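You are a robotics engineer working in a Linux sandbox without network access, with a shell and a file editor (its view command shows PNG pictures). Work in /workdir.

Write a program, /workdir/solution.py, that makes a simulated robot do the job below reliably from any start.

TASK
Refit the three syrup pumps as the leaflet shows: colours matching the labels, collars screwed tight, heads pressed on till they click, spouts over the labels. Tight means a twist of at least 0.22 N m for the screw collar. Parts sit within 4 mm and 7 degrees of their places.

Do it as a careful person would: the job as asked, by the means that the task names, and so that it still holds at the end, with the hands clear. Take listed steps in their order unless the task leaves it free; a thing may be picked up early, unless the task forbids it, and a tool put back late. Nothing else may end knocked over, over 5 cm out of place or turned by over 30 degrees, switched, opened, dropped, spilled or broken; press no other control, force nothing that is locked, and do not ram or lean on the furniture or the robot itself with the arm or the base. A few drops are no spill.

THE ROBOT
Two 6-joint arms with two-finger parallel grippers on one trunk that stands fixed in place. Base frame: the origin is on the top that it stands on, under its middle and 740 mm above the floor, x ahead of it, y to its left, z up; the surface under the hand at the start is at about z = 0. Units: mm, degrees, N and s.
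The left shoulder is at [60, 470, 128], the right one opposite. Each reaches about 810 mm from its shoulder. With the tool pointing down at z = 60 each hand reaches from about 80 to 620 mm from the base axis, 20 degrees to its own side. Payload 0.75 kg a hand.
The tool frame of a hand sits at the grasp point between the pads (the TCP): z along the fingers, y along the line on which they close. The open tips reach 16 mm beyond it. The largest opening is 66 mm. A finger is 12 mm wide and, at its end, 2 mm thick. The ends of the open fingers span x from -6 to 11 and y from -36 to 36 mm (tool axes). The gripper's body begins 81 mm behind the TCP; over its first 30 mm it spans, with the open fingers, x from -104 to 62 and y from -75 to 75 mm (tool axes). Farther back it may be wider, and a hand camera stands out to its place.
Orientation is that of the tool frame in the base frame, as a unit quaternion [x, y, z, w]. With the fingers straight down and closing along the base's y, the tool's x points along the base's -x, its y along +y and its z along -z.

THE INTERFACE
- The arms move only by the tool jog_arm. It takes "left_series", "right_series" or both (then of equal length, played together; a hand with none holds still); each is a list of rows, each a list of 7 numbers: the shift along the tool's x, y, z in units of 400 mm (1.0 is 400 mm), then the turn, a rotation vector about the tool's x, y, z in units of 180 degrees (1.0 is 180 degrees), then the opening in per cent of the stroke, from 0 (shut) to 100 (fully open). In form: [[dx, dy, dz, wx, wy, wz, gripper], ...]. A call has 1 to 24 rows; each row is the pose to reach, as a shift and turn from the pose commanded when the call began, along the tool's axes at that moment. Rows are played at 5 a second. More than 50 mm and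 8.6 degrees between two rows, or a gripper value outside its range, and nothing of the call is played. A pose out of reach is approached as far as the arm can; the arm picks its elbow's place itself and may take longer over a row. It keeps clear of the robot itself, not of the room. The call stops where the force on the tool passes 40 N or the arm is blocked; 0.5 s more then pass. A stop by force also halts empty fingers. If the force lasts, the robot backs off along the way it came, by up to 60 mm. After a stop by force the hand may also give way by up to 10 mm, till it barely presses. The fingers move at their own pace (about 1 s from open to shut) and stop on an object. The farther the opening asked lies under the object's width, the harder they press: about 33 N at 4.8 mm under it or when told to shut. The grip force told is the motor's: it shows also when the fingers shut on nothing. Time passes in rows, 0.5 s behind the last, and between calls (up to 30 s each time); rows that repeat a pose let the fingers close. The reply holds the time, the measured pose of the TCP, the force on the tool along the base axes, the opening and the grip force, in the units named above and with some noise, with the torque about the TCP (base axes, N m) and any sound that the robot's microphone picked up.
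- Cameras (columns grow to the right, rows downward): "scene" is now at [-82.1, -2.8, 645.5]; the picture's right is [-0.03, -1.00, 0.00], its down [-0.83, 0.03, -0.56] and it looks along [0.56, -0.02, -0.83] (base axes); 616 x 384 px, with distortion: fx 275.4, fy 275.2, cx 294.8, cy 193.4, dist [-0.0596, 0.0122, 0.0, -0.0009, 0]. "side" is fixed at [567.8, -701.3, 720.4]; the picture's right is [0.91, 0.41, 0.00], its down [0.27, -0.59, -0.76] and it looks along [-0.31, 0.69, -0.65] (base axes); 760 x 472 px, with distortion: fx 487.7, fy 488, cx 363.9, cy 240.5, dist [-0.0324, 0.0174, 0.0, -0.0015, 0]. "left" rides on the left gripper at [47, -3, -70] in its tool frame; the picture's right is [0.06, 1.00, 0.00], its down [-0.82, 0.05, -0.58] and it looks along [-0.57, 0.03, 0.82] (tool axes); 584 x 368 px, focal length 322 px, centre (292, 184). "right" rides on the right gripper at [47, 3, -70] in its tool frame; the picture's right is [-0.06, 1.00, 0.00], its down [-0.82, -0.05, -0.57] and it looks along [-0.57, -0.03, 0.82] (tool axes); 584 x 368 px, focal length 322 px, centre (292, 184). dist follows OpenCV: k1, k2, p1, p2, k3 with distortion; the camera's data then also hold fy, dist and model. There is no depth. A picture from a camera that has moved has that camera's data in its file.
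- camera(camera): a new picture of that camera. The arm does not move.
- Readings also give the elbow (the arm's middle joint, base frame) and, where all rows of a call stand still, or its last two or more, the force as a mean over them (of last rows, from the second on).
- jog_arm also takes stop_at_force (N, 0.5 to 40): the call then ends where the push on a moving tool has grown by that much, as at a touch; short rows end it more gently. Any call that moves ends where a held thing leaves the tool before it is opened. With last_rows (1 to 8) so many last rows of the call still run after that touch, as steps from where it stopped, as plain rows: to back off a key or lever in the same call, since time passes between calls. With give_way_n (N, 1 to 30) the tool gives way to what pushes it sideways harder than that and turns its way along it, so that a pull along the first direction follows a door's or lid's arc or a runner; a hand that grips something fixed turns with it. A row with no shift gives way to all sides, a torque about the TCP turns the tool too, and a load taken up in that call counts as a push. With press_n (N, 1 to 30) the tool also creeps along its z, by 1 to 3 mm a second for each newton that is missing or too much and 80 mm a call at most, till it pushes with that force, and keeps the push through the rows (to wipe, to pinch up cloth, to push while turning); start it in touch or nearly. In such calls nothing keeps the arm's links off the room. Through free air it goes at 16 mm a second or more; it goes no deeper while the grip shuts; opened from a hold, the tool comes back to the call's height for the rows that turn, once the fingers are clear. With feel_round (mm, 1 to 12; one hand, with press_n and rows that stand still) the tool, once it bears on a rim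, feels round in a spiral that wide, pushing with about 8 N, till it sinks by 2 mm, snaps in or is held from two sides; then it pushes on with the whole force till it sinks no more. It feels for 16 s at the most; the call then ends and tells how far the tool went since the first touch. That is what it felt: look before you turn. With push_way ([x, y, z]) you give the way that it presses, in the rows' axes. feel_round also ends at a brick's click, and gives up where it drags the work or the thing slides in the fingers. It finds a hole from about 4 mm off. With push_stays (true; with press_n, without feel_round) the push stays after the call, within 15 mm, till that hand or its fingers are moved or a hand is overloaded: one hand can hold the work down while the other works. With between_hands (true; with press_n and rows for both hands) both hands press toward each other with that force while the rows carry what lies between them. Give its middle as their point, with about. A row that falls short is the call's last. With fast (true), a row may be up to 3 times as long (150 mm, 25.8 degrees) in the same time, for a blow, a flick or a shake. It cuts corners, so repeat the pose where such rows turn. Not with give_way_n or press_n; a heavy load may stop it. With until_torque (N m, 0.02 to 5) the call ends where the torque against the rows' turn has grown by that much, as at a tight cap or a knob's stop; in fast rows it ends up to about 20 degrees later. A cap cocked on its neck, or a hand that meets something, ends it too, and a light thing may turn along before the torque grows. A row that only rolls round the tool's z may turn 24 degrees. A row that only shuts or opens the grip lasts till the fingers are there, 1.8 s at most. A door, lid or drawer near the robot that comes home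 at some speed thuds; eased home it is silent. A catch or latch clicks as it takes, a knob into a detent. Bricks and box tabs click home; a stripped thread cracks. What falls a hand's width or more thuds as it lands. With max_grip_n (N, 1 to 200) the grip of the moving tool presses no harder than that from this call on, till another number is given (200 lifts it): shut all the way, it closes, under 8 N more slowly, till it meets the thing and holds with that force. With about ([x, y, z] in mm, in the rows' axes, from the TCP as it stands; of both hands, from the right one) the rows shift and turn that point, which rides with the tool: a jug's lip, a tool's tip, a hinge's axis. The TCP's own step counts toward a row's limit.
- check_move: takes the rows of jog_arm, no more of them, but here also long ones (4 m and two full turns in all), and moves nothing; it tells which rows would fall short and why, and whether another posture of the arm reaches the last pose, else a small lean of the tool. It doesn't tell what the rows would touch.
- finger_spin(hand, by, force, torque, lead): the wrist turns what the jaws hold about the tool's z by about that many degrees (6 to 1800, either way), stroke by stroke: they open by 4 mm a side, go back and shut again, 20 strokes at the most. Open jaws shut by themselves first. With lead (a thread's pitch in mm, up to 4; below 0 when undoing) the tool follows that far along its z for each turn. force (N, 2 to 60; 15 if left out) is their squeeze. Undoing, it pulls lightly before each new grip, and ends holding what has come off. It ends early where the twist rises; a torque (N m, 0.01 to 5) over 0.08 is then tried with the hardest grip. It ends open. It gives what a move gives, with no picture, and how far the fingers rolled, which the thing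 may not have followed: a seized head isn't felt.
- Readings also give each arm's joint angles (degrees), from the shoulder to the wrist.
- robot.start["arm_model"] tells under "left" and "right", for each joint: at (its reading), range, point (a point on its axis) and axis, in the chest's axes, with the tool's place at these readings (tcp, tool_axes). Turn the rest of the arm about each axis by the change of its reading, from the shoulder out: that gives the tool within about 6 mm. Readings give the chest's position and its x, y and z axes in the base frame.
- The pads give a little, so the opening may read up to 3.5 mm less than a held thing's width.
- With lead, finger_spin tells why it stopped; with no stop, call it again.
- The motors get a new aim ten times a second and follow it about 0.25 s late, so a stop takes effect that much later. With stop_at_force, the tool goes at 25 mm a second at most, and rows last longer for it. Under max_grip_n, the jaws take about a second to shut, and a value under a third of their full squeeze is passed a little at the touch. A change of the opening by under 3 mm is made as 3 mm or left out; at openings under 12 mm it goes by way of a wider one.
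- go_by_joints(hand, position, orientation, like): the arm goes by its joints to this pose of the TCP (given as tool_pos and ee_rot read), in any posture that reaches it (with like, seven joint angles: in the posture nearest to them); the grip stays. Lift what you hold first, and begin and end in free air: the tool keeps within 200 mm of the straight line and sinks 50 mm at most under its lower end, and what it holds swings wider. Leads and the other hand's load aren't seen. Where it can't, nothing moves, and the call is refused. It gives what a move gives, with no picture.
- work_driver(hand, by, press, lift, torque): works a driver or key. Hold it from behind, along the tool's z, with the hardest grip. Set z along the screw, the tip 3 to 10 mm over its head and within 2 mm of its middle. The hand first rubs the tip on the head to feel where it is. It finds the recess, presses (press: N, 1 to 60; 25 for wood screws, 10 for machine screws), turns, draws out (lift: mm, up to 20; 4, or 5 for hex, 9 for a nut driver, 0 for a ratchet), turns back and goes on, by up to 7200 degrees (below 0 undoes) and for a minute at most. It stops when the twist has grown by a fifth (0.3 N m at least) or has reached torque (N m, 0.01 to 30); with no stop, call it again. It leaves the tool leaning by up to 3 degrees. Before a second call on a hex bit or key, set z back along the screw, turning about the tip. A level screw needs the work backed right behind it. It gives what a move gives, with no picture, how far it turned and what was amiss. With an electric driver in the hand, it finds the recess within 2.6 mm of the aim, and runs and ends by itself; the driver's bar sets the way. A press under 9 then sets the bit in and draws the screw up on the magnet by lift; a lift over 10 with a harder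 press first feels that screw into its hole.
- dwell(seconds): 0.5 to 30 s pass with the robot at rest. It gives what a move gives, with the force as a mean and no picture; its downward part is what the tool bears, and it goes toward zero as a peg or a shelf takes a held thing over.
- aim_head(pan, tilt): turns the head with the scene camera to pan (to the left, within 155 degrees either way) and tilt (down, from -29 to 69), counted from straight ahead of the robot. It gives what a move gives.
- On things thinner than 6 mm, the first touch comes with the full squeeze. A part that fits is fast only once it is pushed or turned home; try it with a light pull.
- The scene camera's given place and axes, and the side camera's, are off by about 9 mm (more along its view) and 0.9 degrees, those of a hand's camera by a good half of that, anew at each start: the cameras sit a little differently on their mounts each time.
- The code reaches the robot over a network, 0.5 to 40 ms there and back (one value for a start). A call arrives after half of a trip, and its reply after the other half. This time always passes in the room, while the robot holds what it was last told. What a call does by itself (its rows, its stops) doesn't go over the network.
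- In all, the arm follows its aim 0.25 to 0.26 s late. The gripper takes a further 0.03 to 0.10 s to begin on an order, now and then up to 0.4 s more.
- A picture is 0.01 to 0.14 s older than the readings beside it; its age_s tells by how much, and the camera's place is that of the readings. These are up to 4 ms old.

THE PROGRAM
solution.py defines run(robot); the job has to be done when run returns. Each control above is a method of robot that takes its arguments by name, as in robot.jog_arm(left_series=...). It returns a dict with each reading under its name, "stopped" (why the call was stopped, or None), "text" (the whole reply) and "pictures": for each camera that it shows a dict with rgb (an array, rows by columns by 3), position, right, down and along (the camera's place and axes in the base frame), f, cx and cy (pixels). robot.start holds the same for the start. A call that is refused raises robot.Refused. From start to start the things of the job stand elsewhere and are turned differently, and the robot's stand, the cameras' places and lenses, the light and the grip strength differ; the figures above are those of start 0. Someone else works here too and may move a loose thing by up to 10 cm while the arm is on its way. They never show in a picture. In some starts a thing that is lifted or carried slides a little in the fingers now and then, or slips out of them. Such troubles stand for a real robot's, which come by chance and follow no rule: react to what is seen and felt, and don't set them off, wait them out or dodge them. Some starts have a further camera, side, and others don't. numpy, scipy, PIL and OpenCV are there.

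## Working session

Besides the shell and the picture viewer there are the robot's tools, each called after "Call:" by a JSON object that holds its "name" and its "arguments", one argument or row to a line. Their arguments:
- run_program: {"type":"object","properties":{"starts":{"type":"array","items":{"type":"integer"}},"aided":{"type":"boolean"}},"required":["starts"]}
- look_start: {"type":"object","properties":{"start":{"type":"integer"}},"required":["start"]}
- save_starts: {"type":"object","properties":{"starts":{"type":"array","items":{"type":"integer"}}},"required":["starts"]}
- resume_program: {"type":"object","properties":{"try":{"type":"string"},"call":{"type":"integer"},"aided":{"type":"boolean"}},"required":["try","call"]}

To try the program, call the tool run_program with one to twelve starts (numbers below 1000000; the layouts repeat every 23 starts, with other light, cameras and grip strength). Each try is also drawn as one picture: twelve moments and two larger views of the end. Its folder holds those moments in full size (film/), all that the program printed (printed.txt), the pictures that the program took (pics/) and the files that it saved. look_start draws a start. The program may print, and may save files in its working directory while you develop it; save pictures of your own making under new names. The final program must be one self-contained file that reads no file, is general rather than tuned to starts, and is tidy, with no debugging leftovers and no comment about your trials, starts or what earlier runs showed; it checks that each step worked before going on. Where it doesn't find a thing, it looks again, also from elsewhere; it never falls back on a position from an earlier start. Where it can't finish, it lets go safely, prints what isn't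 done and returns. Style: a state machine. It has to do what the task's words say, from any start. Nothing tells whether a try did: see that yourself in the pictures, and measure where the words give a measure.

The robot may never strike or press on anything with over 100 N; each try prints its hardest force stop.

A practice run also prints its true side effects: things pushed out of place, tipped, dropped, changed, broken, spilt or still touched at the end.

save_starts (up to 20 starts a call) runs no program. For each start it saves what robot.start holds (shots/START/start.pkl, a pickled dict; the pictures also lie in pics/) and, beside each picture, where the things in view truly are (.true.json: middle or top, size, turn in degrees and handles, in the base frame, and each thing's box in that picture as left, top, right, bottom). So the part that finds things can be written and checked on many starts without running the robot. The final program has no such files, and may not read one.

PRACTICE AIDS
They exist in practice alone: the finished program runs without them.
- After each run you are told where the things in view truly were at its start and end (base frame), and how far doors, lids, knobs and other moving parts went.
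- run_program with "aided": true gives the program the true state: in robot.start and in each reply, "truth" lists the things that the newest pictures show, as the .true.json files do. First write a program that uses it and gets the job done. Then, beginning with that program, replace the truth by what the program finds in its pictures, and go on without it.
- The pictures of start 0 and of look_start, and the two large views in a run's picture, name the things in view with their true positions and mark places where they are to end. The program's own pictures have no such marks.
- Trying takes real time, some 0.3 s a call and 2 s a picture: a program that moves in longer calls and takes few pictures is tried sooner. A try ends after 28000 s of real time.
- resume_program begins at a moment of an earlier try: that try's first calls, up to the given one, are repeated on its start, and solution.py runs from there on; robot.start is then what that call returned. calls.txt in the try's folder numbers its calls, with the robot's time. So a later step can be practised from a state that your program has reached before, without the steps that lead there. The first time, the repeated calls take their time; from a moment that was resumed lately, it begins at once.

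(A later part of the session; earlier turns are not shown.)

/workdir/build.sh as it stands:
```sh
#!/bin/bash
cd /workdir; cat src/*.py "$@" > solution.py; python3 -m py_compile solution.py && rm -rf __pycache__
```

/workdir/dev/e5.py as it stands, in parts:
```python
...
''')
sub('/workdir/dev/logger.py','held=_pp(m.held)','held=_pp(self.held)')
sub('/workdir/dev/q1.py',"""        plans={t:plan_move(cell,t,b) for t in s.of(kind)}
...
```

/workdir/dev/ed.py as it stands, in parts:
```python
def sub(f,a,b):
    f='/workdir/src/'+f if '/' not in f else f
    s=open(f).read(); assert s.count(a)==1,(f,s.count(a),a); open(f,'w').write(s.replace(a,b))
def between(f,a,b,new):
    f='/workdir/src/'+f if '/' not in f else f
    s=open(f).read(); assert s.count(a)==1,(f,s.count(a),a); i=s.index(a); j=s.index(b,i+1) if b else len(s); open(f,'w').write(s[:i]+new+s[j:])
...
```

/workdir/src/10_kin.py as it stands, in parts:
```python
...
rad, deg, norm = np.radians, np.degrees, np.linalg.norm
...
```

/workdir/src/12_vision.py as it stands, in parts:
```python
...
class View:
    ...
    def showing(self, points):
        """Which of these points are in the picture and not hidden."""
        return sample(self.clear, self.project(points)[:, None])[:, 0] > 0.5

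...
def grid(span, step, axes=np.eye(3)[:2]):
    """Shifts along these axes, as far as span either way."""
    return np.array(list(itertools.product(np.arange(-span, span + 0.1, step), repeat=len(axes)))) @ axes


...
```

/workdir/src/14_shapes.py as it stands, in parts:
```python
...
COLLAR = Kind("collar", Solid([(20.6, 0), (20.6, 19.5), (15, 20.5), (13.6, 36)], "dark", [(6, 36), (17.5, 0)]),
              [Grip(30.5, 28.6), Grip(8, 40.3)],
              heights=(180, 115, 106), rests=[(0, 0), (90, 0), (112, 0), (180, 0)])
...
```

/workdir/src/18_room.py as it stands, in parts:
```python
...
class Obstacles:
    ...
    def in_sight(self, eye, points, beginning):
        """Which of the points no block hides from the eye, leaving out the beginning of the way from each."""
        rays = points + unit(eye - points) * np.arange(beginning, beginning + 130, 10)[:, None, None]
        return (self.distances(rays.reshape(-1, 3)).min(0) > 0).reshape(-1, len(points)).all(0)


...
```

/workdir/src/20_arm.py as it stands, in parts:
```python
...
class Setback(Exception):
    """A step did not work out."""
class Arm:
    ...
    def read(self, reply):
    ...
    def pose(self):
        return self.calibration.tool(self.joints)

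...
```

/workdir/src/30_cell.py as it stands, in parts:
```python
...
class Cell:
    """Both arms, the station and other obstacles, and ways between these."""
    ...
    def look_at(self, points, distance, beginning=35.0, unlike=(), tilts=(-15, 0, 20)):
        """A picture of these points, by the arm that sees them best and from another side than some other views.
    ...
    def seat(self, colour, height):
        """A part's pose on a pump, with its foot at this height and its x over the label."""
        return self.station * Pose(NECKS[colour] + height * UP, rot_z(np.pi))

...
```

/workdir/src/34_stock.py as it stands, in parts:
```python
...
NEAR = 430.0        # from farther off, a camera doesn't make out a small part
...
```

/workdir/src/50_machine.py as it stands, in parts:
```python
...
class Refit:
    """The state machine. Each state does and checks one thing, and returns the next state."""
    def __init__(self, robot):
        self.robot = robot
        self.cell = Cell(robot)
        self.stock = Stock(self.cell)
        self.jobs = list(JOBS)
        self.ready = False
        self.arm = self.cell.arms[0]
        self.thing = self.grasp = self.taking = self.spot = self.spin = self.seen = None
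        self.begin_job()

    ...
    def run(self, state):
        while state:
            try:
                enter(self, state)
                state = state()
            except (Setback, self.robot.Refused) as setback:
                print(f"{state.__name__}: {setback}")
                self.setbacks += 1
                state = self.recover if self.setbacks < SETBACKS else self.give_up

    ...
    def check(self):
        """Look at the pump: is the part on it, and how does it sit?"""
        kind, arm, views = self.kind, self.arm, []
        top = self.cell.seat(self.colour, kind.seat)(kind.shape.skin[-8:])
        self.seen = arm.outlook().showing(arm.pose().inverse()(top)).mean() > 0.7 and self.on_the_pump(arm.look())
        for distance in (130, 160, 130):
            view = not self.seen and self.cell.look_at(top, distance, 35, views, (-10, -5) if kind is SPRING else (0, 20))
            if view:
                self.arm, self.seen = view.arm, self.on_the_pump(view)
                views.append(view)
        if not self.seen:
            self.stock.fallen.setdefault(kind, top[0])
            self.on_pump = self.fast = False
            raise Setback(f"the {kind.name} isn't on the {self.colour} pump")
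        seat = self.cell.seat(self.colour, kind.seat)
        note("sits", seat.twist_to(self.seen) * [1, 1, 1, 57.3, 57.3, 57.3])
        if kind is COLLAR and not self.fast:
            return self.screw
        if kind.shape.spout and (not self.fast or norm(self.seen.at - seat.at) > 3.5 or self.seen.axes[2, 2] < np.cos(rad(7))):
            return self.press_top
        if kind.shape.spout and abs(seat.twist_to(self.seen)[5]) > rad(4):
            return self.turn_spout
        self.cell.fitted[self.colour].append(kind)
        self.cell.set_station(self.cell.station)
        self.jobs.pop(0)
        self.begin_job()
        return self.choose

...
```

```bash
cd /workdir && cat src/34_stock.py src/40_plan.py; cat dev/logger.py dev/sab.py
```

```text
# ---------------------------------------------------------------- finding the parts

LOOSE_KINDS = (COLLAR, *HEADS.values())
NEAR = 430.0        # from farther off, a camera doesn't make out a small part
TILE = 80.0


class Thing:
    """A part that has been seen: standing in a holder, standing loose, or astray in any pose."""

    def __init__(self, kind, pose, holder=None, astray=False):
        self.kind, self.pose, self.holder, self.astray = kind, pose, holder, astray
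        self.shape = kind.stored if holder else kind.shape
        self.lift = kind.lift if holder else 35.0

    def middle(self):
        return self.pose(self.shape.middle)

    def alike(self):
        """The poses that it may be taken to have: either end of a spring will do for its top."""
        over = self.pose * Pose(2 * self.shape.middle, rot_y(np.pi))
        return [self.pose, over] if self.kind is SPRING and self.astray else [self.pose]

    def fit(self, views, guess, reaches=(4, 3, 2)):
        spread = (freedom((2, 2, 1.2), 4, pivot=guess.axes @ self.shape.middle) if self.astray
                  else freedom((2.5, 2.5, self.kind.depth_spread), (0, 0, 4.5)))
        return Fit(views, self.shape, guess, spread, reaches)

    def sighted(self, view, ways=np.eye(3)[:2]):
        """Look for it from near by, shifted along two ways: its pose, or None if it isn't about where it was."""
        guesses = turned(self.pose, 30, 7.5) if self.shape.spout and not self.astray else [self.pose]
        shifts = grid(9 if self.astray else 15, 1.5, ways)
        if self.holder:
            score, pose = scan(view, self.shape, guesses, shifts)
        else:
            score, pose = scan([view], self.kind, guesses, shifts, likeness)
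        if self.shape.spout and not self.astray:
            pose = spout_seen(view, self.kind, pose) or pose
        fit = self.fit([view], pose)
        note("sighted", score, fit.quality, self.pose.twist_to(fit.pose) * [1, 1, 1, 57.3, 57.3, 57.3])
        return fit.pose if score > 0.3 and fit.quality > 0.35 else None


def likeness(views, kind, pose, shifts, slack=1.2):
    """For each shift: how like a part the views are, by its edges and by its tone."""
    shape, slack = (COILS, max(slack, 1.0)) if kind is SPRING else (kind.shape, slack)
    scores = [by_grain(view, shape, pose, shifts, slack) for view in views]
    return np.mean(scores + [by_tone(view, kind.shape, pose, shifts, 1.6) for view in views if kind.shape.tone], 0)


def tipped(pose, pivot, angle):
    """A pose, and those that are turned from it by an angle each way round a point of its own."""
    turns = np.vstack([np.zeros(3), np.eye(3), -np.eye(3)]) * angle
    return [(pose * Pose(pivot)).moved(np.r_[0, 0, 0, turn]) * Pose(-pivot) for turn in turns]


def fitted_astray(views, kind, guess):
    """A part that is fitted to the views in all directions, and its likeness."""
    thing = Thing(kind, guess, astray=True)
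    thing.pose = thing.fit(views, guess).pose
    return likeness(views, kind, thing.pose, NO_SHIFT, 0.3)[0], thing


def located(views, kind, place):
    """The likeliest pose of a part that has come to rest about a place, perhaps leaning: a likeness, and the thing."""
    finds, fineness = [], min(1, 70 / kind.shape.height)
    shifts = np.vstack([grid(25 if kind.shape.spout else 15, 2.5) + height * UP for height in (0, 6.5, 13)])
    for rest in kind.rests:
        _, pose = scan(views, kind, [Pose(place) * pose for pose in rest], shifts, likeness)
        for step in (12, 8, 5, 3):
            guesses = tipped(pose, kind.shape.middle, rad(step) * fineness)
            _, pose = scan(views, kind, guesses, grid(2, 1, np.eye(3)) * step / 8, likeness)
        finds.append(fitted_astray(views, kind, pose))
    note("located", kind.name, [(round(score, 2), int(deg(np.arccos(thing.pose.axes[2, 2])))) for score, thing in finds])
    return max(finds, key=first)


def head_on_plunger(view, kind, seat):
    """The pose of a head on its plunger, whether it is on straight or not; None if the view doesn't show it."""
    body = kind.shape.spoutless()
    shifts = grid(3, 1) + np.arange(-3, 12, 1.0)[:, None, None] * UP
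    guesses = tipped(seat, -10 * UP, rad(10))
    tolls = np.array([[0.05 * (k > 0)] for k in range(len(guesses))]) + 0.01 * norm(shifts, axis=2).ravel()
    score, pose = scan(view, body, guesses, shifts.reshape(-1, 3), by_grain, tolls)
    pose = spout_seen(view, kind, pose, 0.45) if score > 0.4 else None
    note("head", score)
    return pose and Fit([view], kind.shape, pose, freedom(1, 3), (3, 2, 2)).pose


def in_hand(view, kind, grip, pose):
    """Look for a held part, which may have slid along its axis or tipped between the pads: a score, and its fit."""
    view = view.fork()
    view.clear[:] = 1
    gripped = pose * grip.frame
    side, up = view.tool.axes[:, 1], gripped.axes[:, 2]
    across = unit(np.cross(side, up))
    axes = np.array([across, np.cross(up, across), up])
    pivot, tilts = Pose(gripped.at), np.arange(-15, 15.1, 1.5)
    guesses = [pivot * Pose(axes=rot_of(side * rad(tilt))) * pivot.inverse() * pose for tilt in tilts]
    shifts = np.array(list(itertools.product(np.arange(-3, 3.1, 0.5), (-0.5, 0, 0.5), np.arange(-14, 14.1, 0.7))))
    tolls = (0.015 * shifts[:, 0] ** 2 + 0.008 * np.hypot(2, tilts[:, None])
             + 0.02 / kind.depth_spread ** 0.5 * np.log1p(shifts[:, 2] ** 2))
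    score, found = scan(view, kind.shape, guesses, shifts @ axes, kind.cue, tolls)
    spread = freedom((0.5, 0.3, kind.depth_spread), (0.5, 1.5, 3), axes.T, gripped.at - pose.at)
    return score, Fit([view], kind.shape, found, spread, (3, 2, 2))


class Stock:
    """The holders and parts that have been seen; each is an obstacle, too."""

    def __init__(self, cell):
        self.cell = cell
        self.holders = {}
        self.things = []
        self.mirages = []       # places where a part seemed to be, and wasn't
        self.fallen = {}        # for each kind that has been lost, where

    def of(self, kind):
        return [thing for thing in self.things if thing.kind is kind]

    def add(self, thing):
        for old in [old for old in self.things if old is thing or norm(old.middle() - thing.middle()) < 15]:
            self.drop(old)
        if thing.astray:
            lowest = min(thing.pose(thing.shape.skin), key=lambda point: point[2])
            thing.pose = raised(thing.pose, np.clip(-self.cell.obstacles.distances(lowest[None]).min(), 0, 5))
        self.things.append(thing)
        self.cell.obstacles.put(thing, *blocks_of(thing.kind, thing.pose))

    def drop(self, thing):
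        if thing in self.things:
            self.things.remove(thing)
            self.cell.obstacles.put(thing)

    def doubts(self, place):
        return sum(norm((place - mirage)[:2]) < 25 for mirage in self.mirages)

    def put_holder(self, holder, pose):
        """Record where a holder stands; if that is a new place, what it holds has to be looked at again."""
        old = self.holders.get(holder)
        if old and (norm(old.at - pose.at) > 10 or abs(old.axes[:, 0] @ pose.axes[:, 1]) > 0.1):
            self.empty(holder)
        self.holders[holder] = pose
        low, high = holder.shape.low, holder.shape.high
        self.cell.obstacles.put(holder, *[block(pose * Pose((a + b) / 2), (b - a)[:2] / 2, -100, (b - a)[2] / 2)
                                          for a, b in zip(low, high)])

    def empty(self, holder):
        for thing in [thing for thing in self.things if thing.holder is holder]:
            self.drop(thing)

    def track_holder(self, view, holder, span=8):
        """Correct a holder's place from a hand's view; tells whether it is still about there."""
        pose, shifts = self.holders[holder], grid(span, span / 4)
        _, pose = scan(view, holder.shape, turned(pose, span / 2, span / 4), shifts, tolls=0.005 * norm(shifts, axis=1))
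        fit = Fit([view], holder.shape, pose, freedom((3, 3, 0.5), (0, 0, 2)), (5, 3, 2))
        note("holder", holder.name, fit.count, fit.quality, fit.pose.at - self.holders[holder].at)
        if fit.quality > 0.6 and fit.count > 20:
            self.put_holder(holder, Pose(fit.pose.at * [1, 1, 0], fit.pose.axes))
        return fit.quality > 0.25

    def take_in(self, view):
        """Record the holders and the standing parts that a view shows."""
        view = self.cell.past_pumps(view)
        self.cell.hide_station(view)
        self.take_in_holders(view)
        for holder, pose in self.holders.items():
            if norm(pose.at - view.pose.at) < NEAR:
                self.take_in_slots(view, holder, pose)
        for thing in self.things:
            if thing.holder:
                hide_thing(view, thing)
        for kind in LOOSE_KINDS:
            if kind not in self.fallen:
                self.take_in_loose(view, kind)

    def take_in_holders(self, view):
        finds = {holder: [scan(view, holder.shape, turned(Pose(place), 90, 6), grid(45, 5))
                          for place in peaks(view, "blue", holder.top * 0.6, 60, 3)] + [(0.0, None)]
                 for holder in (STAND, BOARD)}
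        pairs = [pair for pair in itertools.product(*finds.values())
                 if not (pair[0][1] and pair[1][1]) or norm(pair[0][1].at - pair[1][1].at) > 95]
        for holder, (score, pose) in zip(finds, max(pairs, key=lambda pair: sum(max(find[0], 0.4) for find in pair))):
            if score > 0.4:
                fit = Fit([view], holder.shape, pose, freedom((5, 5, 1), (0, 0, 4)), (6, 4, 3, 2))
                note("see", holder.name, score, fit.quality, fit.pose.at, deg(bearing(fit.pose.axes[:, 0])))
                if fit.quality > 0.4 and norm(fit.pose.at - self.holders.get(holder, fit.pose).at) < 130:
                    self.put_holder(holder, fit.pose)

    def take_in_slots(self, view, holder, pose):
        finds = []
        for place, kind in holder.slots:
            thing = Thing(kind, Pose(pose.at * [1, 1, 0], pose.axes) * Pose(place), holder)
            score, thing.pose = scan(view, thing.shape, [thing.pose], grid(4, 1))
            if score - 0.2 * self.doubts(thing.middle()) > 0.4:
                finds.append((score, place[1], thing))
        note("slots", [(thing.kind.name, round(float(score), 2)) for score, _, thing in finds])
        springless_rows = {row for _, row, thing in finds if thing.kind is not SPRING}
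        for _, row, thing in sorted(finds, key=first):
            if thing.kind is not SPRING or row not in springless_rows:
                self.add(thing)

    def take_in_loose(self, view, kind):
        finds = []
        for place in peaks(view, kind.shape.tone, kind.shape.height / 2, kind.shape.radii.max(), 6):
            thing = Thing(kind, Pose(place))
            guesses = turned(thing.pose, 180, 15) if kind.shape.spout else [thing.pose]
            score, pose = scan(view, kind.shape, guesses, grid(12, max(1.5, norm(place - view.pose.at) / 300)))
            if score > 0.45 and not self.doubts(pose.at):
                pose = kind.shape.spout and spout_seen(view, kind, pose) or pose
                fit = thing.fit([view], pose)
                note("see", kind.name, score, fit.quality, fit.pose.at, deg(bearing(fit.pose.axes[:, 0])))
                if fit.quality > 0.35 and (kind is COLLAR or not view.arm or spout_seen(view, kind, fit.pose)):
                    finds.append((score, Thing(kind, fit.pose)))
        for _, thing in sorted(finds, key=first)[-3 if kind is COLLAR else -1:]:
            for old in self.of(kind) if kind is not COLLAR else ():
                self.drop(old)
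            self.add(thing)

    def past_things(self, view):
        """A copy of a view in which all that is known is hidden, except for the station and the holders."""
        view = self.cell.past_pumps(view)
        for thing in self.things:
            hide_thing(view, thing)
        return view

    def ground(self, places):
        """The height of the surface at these places on which a part may lie: the table, or the top of something."""
        return STATION_TOP * (self.cell.obstacles.distances(places * [1, 1, 0] + (STATION_TOP - 6) * UP).min(0) < 0)

    def hints(self, view, kind):
        """The places at which a view seems to show a part of a kind in whatever pose, the likeliest first."""
        view, finds = self.past_things(view), []
        toned = cv2.dilate(view.tone(kind.shape.tone) * view.clear, DISC, iterations=3) if kind.shape.tone else view.clear
        for level in (STATION_TOP, 0.0):
            for tile in table_places(TILE) + level * UP:
                shifts = grid(TILE / 2, 2.5)
                points = tile + shifts + 10 * UP
                shifts = shifts[view.showing(points) & (sample(toned, view.project(points)[:, None])[:, 0] > 0.5)
                                & (norm(points - view.pose.at, axis=1) < NEAR)]
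                shifts = shifts[self.ground(tile + shifts) == level] if len(shifts) else shifts
                if len(shifts) > 7:
                    guesses = [Pose(tile) * pose for rest in kind.rests for pose in rest]
                    score, pose = scan([view], kind, guesses, shifts, likeness)
                    if score > 0.2:
                        score, thing = fitted_astray([view], kind, pose)
                        finds.append((score - 0.15 * self.doubts(thing.middle()), thing.middle() * [1, 1, 0] + level * UP))
            self.cell.hide_station(view)
        note("hints", kind.name, [(round(score, 2), place.round()) for score, place in sorted(finds, key=first)[:-4:-1]])
        return [place for score, place in sorted(finds, key=first, reverse=True) if score > kind.least - 0.06]

    def inspect(self, kind, place):
        """Look closely at a place from several sides; tells whether a part of this kind is there, and records it."""
        views, score, thing = [], 0.0, None
        while len(views) < 3:
            view = self.cell.look_at(place + grid(10, 10) + 12 * UP, 150, 15, views)
            if not view:
                break
            views.append(self.past_things(view))
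            score, thing = located(views, kind, place)
            place = np.r_[thing.middle()[:2], place[2]]
            if score < kind.least - 0.1:
                break
        note("inspected", place, score)
        if score > kind.least:
            self.add(thing)
        else:
            self.mirages.append(place)
        return score > kind.least

    def views(self, kind, around):
        """Ever more views in which a kind of part may be found: from the head, of its holder, and of the whole table."""
        cell, views = self.cell, []
        yield cell.scene_view()
        for distance, (holder, pose) in itertools.product((230, 280), list(self.holders.items())):
            if kind in holder.kinds:
                view = cell.look_at(pose(np.array([(x, y, holder.top + 10) for (x, y, _), _ in holder.slots])), distance, 35, views)
                if view:
                    views.append(view)
< truncated lines 282-308 >
... = 45.0     # how far behind a grasp the hand stops to look
HOVER = 14.0        # how far over its entry a part is brought through free air
TURNS = rad(np.arange(-180, 180, 10))
SPOUT_TURNS = [turn for turn in TURNS if abs(np.sin(turn)) < 0.66]
MEETINGS = [Pose([x, 0, z], rot_y(rad(lean))) for x, z in ((240, 320), (200, 400), (280, 400), (190, 470))
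            for lean in (-45, -20, 0)]


class Berth:
    """Where a part is let go, how far above that it first meets something, and the obstacles that it may touch there."""

    def __init__(self, pose, lead_in, spared=(), astray=False):
        self.pose, self.lead_in, self.spared, self.astray = pose, lead_in, spared, astray


class Grasp:
    """An arm, one of a part's grips, the fingers' opening before it, and the tool's pose in the part's frame."""

    def __init__(self, arm, grip, turn, pitch, spread=SPREAD):
        self.arm, self.grip, self.opening = arm, grip, grip.width + spread
        axes = grip.frame.axes @ tool_down(turn, pitch)
        self.tool = Pose(grip.frame.at - axes @ PAD, axes)


def summed(costs):
    """The sum of costs that are worked out one by one, up to the first infinite one."""
    total = 0.0
    for cost in costs:
        total += cost
        if total == np.inf:
            break
    return total


def cheapest(priced, extra, patience=60):
    """Of (cost, choice) pairs, the one that is best with an extra cost; patience limits the feasible ones tried."""
    best = (np.inf, None)
    for cost, choice in sorted(priced, key=first):
        if cost >= best[0] or not patience:
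            break
        cost += extra(choice)
        patience -= cost < np.inf
        best = min(best, (cost, choice), key=first)
    return best


def pick_cost(cell, grasp, thing):
    tool = thing.pose * grasp.tool
    spared = (thing,) if grasp.grip is thing.kind.grip else ()
    return summed(cell.unease(grasp.arm, pose, grasp.opening, allowed, -1.0 * thing.astray) for pose, allowed in (
        (tool, spared), (backed(tool, 15), spared), (backed(tool, APPROACH), (thing,)), (raised(tool, thing.lift), (thing,))))


def place_cost(cell, grasp, berth, tool):
    return summed(cell.unease(grasp.arm, pose, grasp.opening, berth.spared)
                  for pose in (raised(tool, berth.lead_in + HOVER + 5), tool, backed(tool, APPROACH)))


def placings(cell, kind, berth):
    """The grasps in which a part can be put into a berth, as (cost, grasp)."""
    priced = []
    for arm, pitch in itertools.product(cell.arms, rad(np.arange(0, 45, 5))):
        grasps = [Grasp(arm, kind.grip, turn, pitch) for turn in (SPOUT_TURNS if kind.shape.spout else TURNS)]
        costs = np.array([place_cost(cell, grasp, berth, berth.pose * grasp.tool) for grasp in grasps])
        costs = (costs if kind.shape.spout else np.full_like(costs, costs.min())) + (pitch / rad(18)) ** 2
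        priced += [(cost, grasp) for cost, grasp in zip(costs, grasps) if cost < np.inf]
    return priced


def plan_move(cell, thing, placings):
    """The easiest grasp in which a thing can be both picked up and placed: its cost, and the grasp."""
    return cheapest(placings, lambda grasp: pick_cost(cell, grasp, thing), 120)


def free_spots(cell, around, spared=()):
    """Places on the table with room for a part and the fingers round it, the handiest first."""
    places = np.array([[x, y, 20.0] for x in range(80, 420, 30) for y in range(-420, 421, 30)])
    room = np.minimum(cell.obstacles.distances(places, ("table", *spared)).min(0), cell.leaflet.distances(places)[0] + 18)
    remote = abs(places[:, 1] - around[1] / 2) + 0.3 * abs(places[:, 0] - 200) + 3 * np.maximum(0, 75 - room)
    return (places * [1, 1, 0])[[k for k in np.argsort(remote) if room[k] > 50]]


def open_spot(cell, grasp, thing):
    """The easiest berth on the table for a thing, as it lies now and in this grasp: the cost, and the berth."""
    lying = Pose(axes=thing.pose.axes)
    lying.at = -lying(thing.shape.middle) * [1, 1, 0] - lying(thing.shape.skin)[:, 2].min() * UP
    spots = [Berth(Pose(place, rot_z(turn)) * lying, 0, (thing,), astray=True)
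             for place in free_spots(cell, thing.pose.at, (thing,))[:18:3] for turn in TURNS[::3]]
    return best_of(spots, lambda spot: place_cost(cell, grasp, spot, spot.pose * grasp.tool))


def plan_relay(cell, thing, berth, final):
    """A way to a berth in two moves, by a free spot on the table: the cost, the first grasp, and the spot."""
    plans = [(np.inf, None, None)]
    if thing.pose.axes[2, 2] > 0.9 and thing.kind is not BARREL:
        for place in free_spots(cell, (berth.pose.at + thing.pose.at) / 2, (thing,))[:12:2]:
            spot = Berth(Pose(place, berth.pose.axes), 0, (thing,))
            onward, _ = plan_move(cell, Thing(thing.kind, spot.pose), final)
            if onward < min(plans, key=first)[0]:
                cost, grasp = plan_move(cell, thing, placings(cell, thing.kind, spot))
                plans.append((cost + onward + 8, grasp, spot))
    return min(plans, key=first)


def hands_gap(giving, taking):
    """The least distance between the hands while one closes in on a part and the other then leaves it."""
    return min(ball_gap(hand_balls(holding.tool, holding.grip.width), hand_balls(backed(moving.tool, back), moving.opening))
               for holding, moving in ((giving, taking), (taking, giving)) for back in (0, 15, 35))


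def plan_meeting(cell, giving, final):
    """How a part that is held in one grasp gets into the other hand: the cost, that hand's grasp, and the part's pose."""
    def crowding(taking):
        gap = hands_gap(giving, taking)
        angle = np.arccos(np.clip(giving.tool.axes[:, 2] @ taking.tool.axes[:, 2], -1, 1))
        return max(0, 12 - gap) ** 2 / 10 + ((angle - rad(95)) / rad(25)) ** 2 if gap > 2 else np.inf

    def poses(taking):
        """The part at each meeting place, with both tools leaning alike toward each other."""
        ways = giving.tool.axes[:, 2], taking.tool.axes[:, 2]
        across, up = unit(ways[1] - ways[0]) * np.sign(giving.arm.kin.shoulder[1]), -unit(ways[0] + ways[1])
        axes = np.array([np.cross(across, up), across, up])
        return [meeting * Pose(-axes @ taking.grip.frame.at, axes) for meeting in MEETINGS]

    priced = [(cost + crowding(taking), taking) for cost, taking in final if taking.arm is not giving.arm]
    cost, choice = cheapest(
        [(cost, (taking, pose)) for cost, taking in sorted(priced, key=first)[:8] if cost < np.inf for pose in poses(taking)],
        lambda choice: summed(cell.unease(grasp.arm, backed(choice[1] * grasp.tool, back), grasp.opening, least=12) / 2
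                              for back in (0, APPROACH) for grasp in (giving, choice[0])))
    return cost, *(choice or (None, None))


def pickups(cell, thing, grips):
    """The grasps in which a thing that is astray can be picked up, as (cost, grasp)."""
    grasps = [Grasp(arm, grip, turn, pitch, 10.0) for arm in cell.arms for grip in grips
              for turn in TURNS for pitch in rad(np.arange(-180, 180, 15)) if thing.astray]
    return [(pick_cost(cell, grasp, thing), grasp) for grasp in grasps if (thing.pose * grasp.tool).axes[2, 2] < -0.62]


def plan_direct(cell, thing, berth, final):
    return *plan_move(cell, thing, final), None


def plan_handover(cell, thing, berth, final):
    """A way to a berth through both hands, beginning with one of the thing's other grips."""
    cost, grasp = cheapest(pickups(cell, thing, thing.kind.other_grips), lambda grasp: plan_meeting(cell, grasp, final)[0], 12)
    return cost + 12, grasp, None


def plan_clearing(cell, thing, berth, final):
    """A way to lay a thing down in the open, from where there is little room round it."""
    plans = [(np.inf, None, None)]
    for cost, grasp in sorted(pickups(cell, thing, [thing.kind.grip, *thing.kind.other_grips]), key=first)[:5]:
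        onward, spot = open_spot(cell, grasp, thing)
        plans.append((cost + onward + 40, grasp, spot))
    return min(plans, key=first)


def plan(cell, things, berth):
    """Which thing to bring to a berth and how: the cost, the grasp, a spot to set it down on first, and the thing."""
    final, plans = placings(cell, things[0].kind, berth), [(np.inf, None, None, things[0], things[0].pose)]
    for good_enough, way in ((0, plan_direct), (30, plan_relay), (30, plan_handover), (50, plan_clearing)):
        if min(plans, key=first)[0] > good_enough:
            for thing in things:
                for thing.pose in thing.alike():
                    plans.append((*way(cell, thing, berth, final), thing, thing.pose))
    cost, grasp, spot, thing, thing.pose = min(plans, key=first)
    return cost, grasp, spot, thing


import pickle, time, os, traceback
np.set_printoptions(precision=1,suppress=True,linewidth=200)
class Logged:
    """dev only: logs the calls; pickles as nothing"""
    def __init__(s,r):
        s.r=r; s.start=r.start; s.Refused=r.Refused; s.log=[]; s.t0=time.time(); s.n=0; s.views=[]; s.tag=''; s.job=''; s.out=open('notes.txt','w'); s.last={}; s.truth=[]
    def __getattr__(s,n):
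        if n.startswith('__'): raise AttributeError(n)
        def f(**kw):
            rep=getattr(s.r,n)(**kw); s.n+=1; s.last=rep if n!='camera' else s.last; s.truth=rep.get('truth') or s.truth
            s.log.append((s.n,n,kw,{k:v for k,v in rep.items() if k!='pictures'}))
            for l in rep.get('text','').split('\n'):
                if l.startswith(('heard','stopped')) and 'as much as was asked' not in l or 'reach' in l: note('>>',l[:150])
            return rep
        return f
    def save(s):
        pickle.dump(s.log,open('log.pkl','wb')); pickle.dump(s.views,open('views.pkl','wb')); print('calls',s.n,'real %.0f'%(time.time()-s.t0),'cpu %.0f'%time.process_time()); s.out.close()
def note(*a):
    print(ROBOT.n,*['%.2f'%x if isinstance(x,(float,np.floating)) else x for x in a],file=ROBOT.out,flush=True)
def _pp(p): return p and (p.at.copy(),p.axes.copy())
_look=Arm.look
def _logged_look(self):
    v=_look(self); m=ROBOT.machine
    ROBOT.views.append(dict(n=ROBOT.n,side=self.side,jpg=cv2.imencode('.png',v.rgb)[1] if 0 else None,pose=_pp(v.pose),tool=_pp(v.tool),gap=self.gap,tag=ROBOT.tag,job=ROBOT.job,
        held=_pp(self.held),station=_pp(m.cell.station),focal=v.focal,centre=v.centre,thing=_pp(m.thing and m.thing.pose),pic=sum(e[1]=='camera' for e in ROBOT.log))); return v
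Arm.look=_logged_look
def held_log(m,v): pass
class _P(pickle.Pickler):
    def persistent_id(s,o):
        if isinstance(o,Logged): return 'ROBOT'
        if isinstance(o,type) and globals().get(o.__name__) is o and o.__module__==Arm.__module__: return 'G:'+o.__name__
        if isinstance(o,View): return 'NONE'
        if isinstance(o,(Kind,Holder,Solid)):
            for k,v in NAMED.items():
                if v is o: return 'N:'+k
NAMED={}
for _k in(NECK,BARREL,SPRING,COLLAR,*PLUNGERS.values(),*HEADS.values()):
    NAMED[_k.name]=_k
    for _a in('shape','stored','seated'): NAMED[_k.name+'.'+_a]=getattr(_k,_a)
NAMED.update(stand=STAND,board=BOARD)
class _U(pickle.Unpickler):
    def persistent_load(s,p): return ROBOT if p=='ROBOT' else None if p=='NONE' else NAMED[p[2:]] if p[0]=='N' else globals()[p[2:]]
def enter(m,state):
    ROBOT.tag=state.__name__; ROBOT.job=m.jobs and (m.kind.name,m.colour); note('==',ROBOT.tag,*(ROBOT.job if ROBOT.tag=='choose' else ()))
    if ROBOT.tag=='approach' and m.thing.astray:
        c=m.thing.middle(); T=[t for t in ROBOT.truth if m.kind.name.split()[-1] in t['name']]
        t=min(T,key=lambda t:norm(np.array(t['centre'])-c),default=None); note('stray',c,deg(np.arccos(m.thing.pose.axes[2,2])),'truth',t and (t['centre'],t['tilt']))
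    if ROBOT.tag in('choose','recover','screw','check') and ROBOT.n:
        m.resume=ROBOT.tag
        with open(f'state{ROBOT.n}.pkl','wb') as f: _P(f).dump(m)
_print=print
def print(*a,**k):
    if 'file' not in k and not ROBOT.out.closed: note('!!',*a)
    _print(*a,**k)
def run(robot):
    global ROBOT
    ROBOT=robot=Logged(robot)
    try:
        if os.path.exists('/workdir/dev/resume.txt') and robot.start['time']>0:
            run_,n=open('/workdir/dev/resume.txt').read().split(); m=_U(open(f'/workdir/runs/{run_}/state{n}.pkl','rb')).load(); robot.n=int(n)
            st=pickle.load(open('/workdir/shots/0/start.pkl','rb'))
            for a in m.cell.arms: a.lens=View(st['pictures'][a.side])
            robot.machine=m; m.run(getattr(m,m.resume))
        else: m=robot.machine=Refit(robot); m.run(m.prepare)
    except Exception: traceback.print_exc()
    finally: robot.save()


# dev only: lets go of some parts in mid-carry
_follow=Arm.follow
def _sab_follow(arm,path):
    m=ROBOT.machine
    if not hasattr(m,'doomed'):
        m.rng=np.random.default_rng(int(ROBOT.start['left_tool_pos'][0]*100+ROBOT.start['left_tool_pos'][1]*10)%10000+SAB_SEED)
        m.doomed={3*g+int(m.rng.integers(3)) for g in SAB_GROUPS}
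    j=15-len(m.jobs)
    if not (arm.held and ROBOT.tag=='carry' and len(path)>2 and j in m.doomed): return _follow(arm,path)
    m.doomed.remove(j); k=int(m.rng.integers(1,len(path)+1))
    if k>14: _follow(arm,path[:k-10]); path=path[k-10:]; k=10
    path=path[:k+2]
    def jog(rows,**o):
        rows=[[*row,0 if i<k-1 else 100*(arm.width+8)/STROKE] for i,row in enumerate(np.array(rows,float).tolist())]
        arm.read(ROBOT.jog_arm(**{arm.side+'_series':rows},**o))
    arm.jog=jog; arm.play(path+path[-1:]*2); del arm.jog
    raise Setback('SABOTAGE '+m.kind.name+' at '+str(arm.pose().at.round()))
Arm.follow=_sab_follow
SAB_SEED=0; SAB_GROUPS=range(5)
```

```bash
cd /workdir && sed -n 275,303p src/34_stock.py; sed -n 1,8p src/40_plan.py; cat dev/ed.py; cat dev/nt
```

```text
        cell, views = self.cell, []
        yield cell.scene_view()
        for distance, (holder, pose) in itertools.product((230, 280), list(self.holders.items())):
            if kind in holder.kinds:
                view = cell.look_at(pose(np.array([(x, y, holder.top + 10) for (x, y, _), _ in holder.slots])), distance, 35, views)
                if view:
                    views.append(view)
                    yield view
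        unseen = table_places(30)
        unseen = unseen[np.argsort(norm(unseen - around * [1, 1, 0], axis=1))]
        unseen[:, 2] = self.ground(unseen) + 16
        unseen = unseen[cell.obstacles.distances(unseen).min(0) > 0]
        while len(unseen):
            view = cell.look_at(unseen[norm(unseen - unseen[0], axis=1) < 50], 260, 10)
            unseen = unseen[1:]
            if view:
                yield view
                seen = norm(unseen - view.pose.at, axis=1) < NEAR - 50
                for shift in grid(15, 30):
                    seen &= view.showing(unseen + shift)
                unseen = unseen[~(seen & cell.obstacles.in_sight(view.pose.at, unseen, 10))]


def hide_thing(view, thing):
    view.hide(thing.pose(1.15 * (thing.shape.skin - thing.shape.middle) + thing.shape.middle))


def table_places(step):
    return np.array([[x, y, 0.0] for x in np.arange(-60, 580, step) for y in np.arange(-560, 561, step)])


# ---------------------------------------------------------------- choosing a grasp

APPROACH = 45.0     # how far behind a grasp the hand stops to look
HOVER = 14.0        # how far over its entry a part is brought through free air
TURNS = rad(np.arange(-180, 180, 10))
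SPOUT_TURNS = [turn for turn in TURNS if abs(np.sin(turn)) < 0.66]
def sub(f,a,b):
    f='/workdir/src/'+f if '/' not in f else f
    s=open(f).read(); assert s.count(a)==1,(f,s.count(a),a); open(f,'w').write(s.replace(a,b))
def between(f,a,b,new):
    f='/workdir/src/'+f if '/' not in f else f
    s=open(f).read(); assert s.count(a)==1,(f,s.count(a),a); i=s.index(a); j=s.index(b,i+1) if b else len(s); open(f,'w').write(s[:i]+new+s[j:])
K,V,S,C,R,A,L,T,P,M='10_kin.py 12_vision.py 14_shapes.py 16_calib.py 18_room.py 20_arm.py 30_cell.py 34_stock.py 40_plan.py 50_machine.py'.split()
#!/bin/bash
# nt RUN FROM TO [extra filter]
awk -v a=$2 -v b=$3 '$1>=a && $1<=b' /workdir/runs/$1/notes.txt | grep -v "== \(grasp\|carry\|insert\|release\|check\|approach\|choose\)${4:+\\|$4}" | cut -c1-${W:-140}
```

```bash
cd /workdir && for r in runs/022_start1*; do echo $r; grep -h -B3 -A0 "sits" $r/notes.txt | grep -v "==\|--\|station" | awk '/on pump/{op=$4} /sits/{print op, $0; op=""}' | tail -12 | cut -c1-90; done | head -90; grep -h "holder stand" runs/022_*/notes.txt | awk '{print $5}' | sort -n | head -20 | tr '\n' ' '
```

```text
runs/022_start12
0.81 224 sits [-0.   0.5  0.4  0.   0.   0. ]
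0.76 243 sits [ 1.  -0.5  1.1  0.   0.   0. ]
0.69 263 sits [-0.8  0.6  3.5  0.   0.  -0. ]
0.54 282 sits [ 0.2 -0.8  9.3  0.   0.   0. ]
0.55 323 sits [ 0.2 -0.2  1.2  0.   0.   0. ]
0.50 341 sits [0.2 0.8 8.7 0.  0.  0. ]
0.46 386 sits [ 0.2 -0.   1.1  0.   0.   0. ]
0.66 405 sits [0.1 0.3 9.9 0.  0.  0. ]
0.62 442 sits [-0.3  0.2  0.4  0.   0.   0. ]
0.68 681 sits [ 1.1 -0.4 -0.6  0.   0.  -0.7]
0.75 704 sits [ 0.7  0.  -0.6  0.   0.   0.3]
0.65 726 sits [-0.1 -0.9  0.3  0.   0.   0. ]
runs/022_start13
0.73 234 sits [0.9 1.1 4.  0.  0.  0. ]
0.78 251 sits [-0.9 -1.4  0.5  0.   0.   0. ]
0.61 271 sits [ 0.   0.  10.4  0.   0.   0. ]
0.49 313 sits [ 0.6 -0.  -1.2  0.   0.  -0. ]
0.55 333 sits [ 0.4  0.5  9.8  0.   0.  -0. ]
0.42 394 sits [ 0.3 -0.2 -0.4  0.   0.  -0. ]
0.60 424 sits [-0.2  0.  10.9  0.   0.   0. ]
0.57 462 sits [ 0.2  0.   1.2  0.   0.  -0. ]
0.64 504 sits [-0.9  1.   0.8  0.   0.  -0.4]
0.66 528 sits [-0.3 -0.   0.7  0.   0.   0.6]
0.60 551 sits [  1.1  -0.2   0.7   0.    0.  -12. ]
0.55 561 sits [  0.1   0.1   0.8   0.    0.  -46.5]
runs/022_start14
0.68 230 sits [0.2 0.4 1.4 0.  0.  0. ]
0.82 250 sits [ 0.3 -0.2  2.1  0.   0.  -0. ]
0.58 269 sits [ 0.2  0.8  9.3  0.   0.  -0. ]
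0.50 304 sits [ 0.8 -0.3 -0.5  0.   0.   0. ]
0.50 324 sits [ 0.1  0.6  9.1  0.   0.  -0. ]
0.33 375 sits [ 0.6 -0.7 -1.2  0.   0.  -0. ]
0.45 395 sits [ 0.8 -0.4 18.6  0.   0.  -0. ]
0.46 438 sits [ 0.1 -0.3  2.1  0.   0.   0. ]
0.61 459 sits [ 0.  -0.2  1.3  0.   0.  -0. ]
0.74 488 sits [-0.6  0.8  0.1  0.   0.   0.3]
0.69 509 sits [-0.9 -0.7  1.1  0.   0.   0.3]
0.63 530 sits [-1.2  0.2  1.   0.   0.   0.2]
runs/022_start15
0.63 217 sits [-0.9  1.1  5.3  0.   0.   0. ]
0.68 234 sits [-1.2  0.2  0.9  0.   0.  -0. ]
0.73 253 sits [-0.8 -0.1  0.9  0.   0.  -0. ]
0.50 271 sits [ 0.2 -0.4  9.7  0.   0.   0. ]
0.40 323 sits [0.  0.2 1.7 0.  0.  0. ]
0.45 342 sits [ 0.   0.3 10.1  0.   0.  -0. ]
0.33 378 sits [-0.3  0.6 -0.5  0.   0.  -0. ]
0.51 410 sits [ 0.2  0.2  9.2  0.   0.  -0. ]
0.51 450 sits [ 0.1  0.1  0.2  0.   0.  -0. ]
0.72 473 sits [ 1.1  1.   0.5  0.   0.  -1.3]
0.59 494 sits [-1.2  0.2  0.1  0.   0.   1.3]
0.55 517 sits [-0.8 -0.4  0.9  0.   0.   0.2]
runs/022_start16
0.47 372 sits [0.1 0.4 9.7 0.  0.  0. ]
0.55 418 sits [ 0.1  0.3  1.   0.   0.  -0. ]
0.59 472 sits [-0.2 -0.2 10.9  0.   0.   0. ]
0.54 520 sits [ 0.4 -0.3  2.7  0.   0.  -0. ]
0.69 541 sits [-0.6  1.  -0.6  0.   0.   8.5]
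0.62 551 sits [-0.7 -0.1  0.4  0.   0.  34.9]
0.64 560 sits [ 0.2  0.1 -0.3  0.   0.  37.6]
0.60 569 sits [ 0.5  1.3 -0.1  0.   0.  39.9]
0.48 576 sits [  0.7   0.8   1.7   0.    0.  -18. ]
0.66 584 sits [ 0.3 -0.1 -1.5  0.   0.  42.5]
0.49 593 sits [ -0.7  -0.1  -1.3   0.    0.  -18. ]
0.46 608 sits [ 1.6  1.7  2.7  0.   0.  37.4]
runs/022_start17
0.67 290 sits [ 0.1 -1.2  1.7  0.   0.   0. ]
0.66 308 sits [-0.7 -0.8 -1.1  0.   0.   0. ]
0.77 325 sits [-0.6 -0.3  0.2  0.   0.  -0. ]
0.54 347 sits [ 0.   0.2  9.8  0.   0.  -0. ]
0.41 393 sits [ 0.8 -0.4 -1.9  0.   0.   0. ]
0.60 440 sits [ 0.2  0.2 10.   0.   0.   0. ]
0.41 476 sits [ 0.8 -0.2 -2.1  0.   0.  -0. ]
0.52 525 sits [ 0.   0.4  9.   0.   0.  -0. ]
0.51 559 sits [-0.4  0.2  0.3  0.   0.   0. ]
0.72 586 sits [ 0.1 -0.5  0.4  0.   0.   0.3]
0.62 611 sits [-0.5 -0.2  0.2  0.   0.   0.9]
0.63 634 sits [-1.1 -0.8  1.2  0.   0.   0.4]
0.62 0.66 0.67 0.67 0.69 0.70 0.70 0.70 0.72 0.73 0.74 0.74 0.75 0.75 0.76 0.76 0.77 0.78 0.80 0.80 
```

```bash
cd /workdir && cat > dev/e.py <<'EOF'
from ed import *
between(T,"        while len(unseen):","\n\ndef hide_thing",'''        while len(unseen):
            view = cell.look_at(unseen[norm(unseen - unseen[0], axis=1) < 50], 260, 10)
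            seen = np.zeros(len(unseen), bool)
            if view:
                yield view
                seen = cell.obstacles.in_sight(view.pose.at, unseen, 10) & (norm(unseen - view.pose.at, axis=1) < NEAR - 50)
                for shift in grid(15, 30):
                    seen &= view.showing(unseen + shift)
            unseen = unseen[1:][~seen[1:]]
''')
sub(M,'''        self.robot = robot
        self.cell = Cell(robot)''','''        self.troubles = (Setback, robot.Refused, ValueError, cv2.error)
        self.cell = Cell(robot)''')
s=open('/workdir/src/'+M).read().replace("except (Setback, self.robot.Refused) as setback","except self.troubles as setback"); open('/workdir/src/'+M,'w').write(s)
sub(M,'''        if kind is COLLAR and not self.fast:
            return self.screw
''','''        if kind is COLLAR and not self.fast:
            return self.screw
        if kind is COLLAR and self.seen.at[2] > seat.at[2] + 5.5:
            self.fast = False
            raise Setback("the collar has got tight before it is down")
''')
EOF
cd dev && python3 e.py && cd .. && grep -n "self.robot" src/50_machine.py; python3 - <<'EOF'
import re
s=open('/workdir/dev/logger.py').read()
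if 'dev only: show' not in s:
    s=s.replace("def run(robot):","""_run=Refit.run
def _run2(m,state):  # dev only: show unexpected exceptions
    m.troubles=(Setback,ROBOT.Refused); _run(m,state)
Refit.run=_run2
def run(robot):""")
    open('/workdir/dev/logger.py','w').write(s)
EOF
./build.sh dev/logger.py && python3 dev/undef.py; ls dev/resume.txt
```

```text
unused local pose __init__
unused local at resting
unused local bend press
unused local tucked travel
unused local shape likeness
unused local pivot in_hand
unused local arm placings
unused local crowding plan_meeting
unused local poses plan_meeting
unused local axes poses
unused local top press_top
unused local ROBOT run
unused globals {'held_log', 'run'}
attrs never read {'persistent_id', 'persistent_load'}
self attrs never set set()ls: cannot access 'dev/resume.txt': No such file or directory
```

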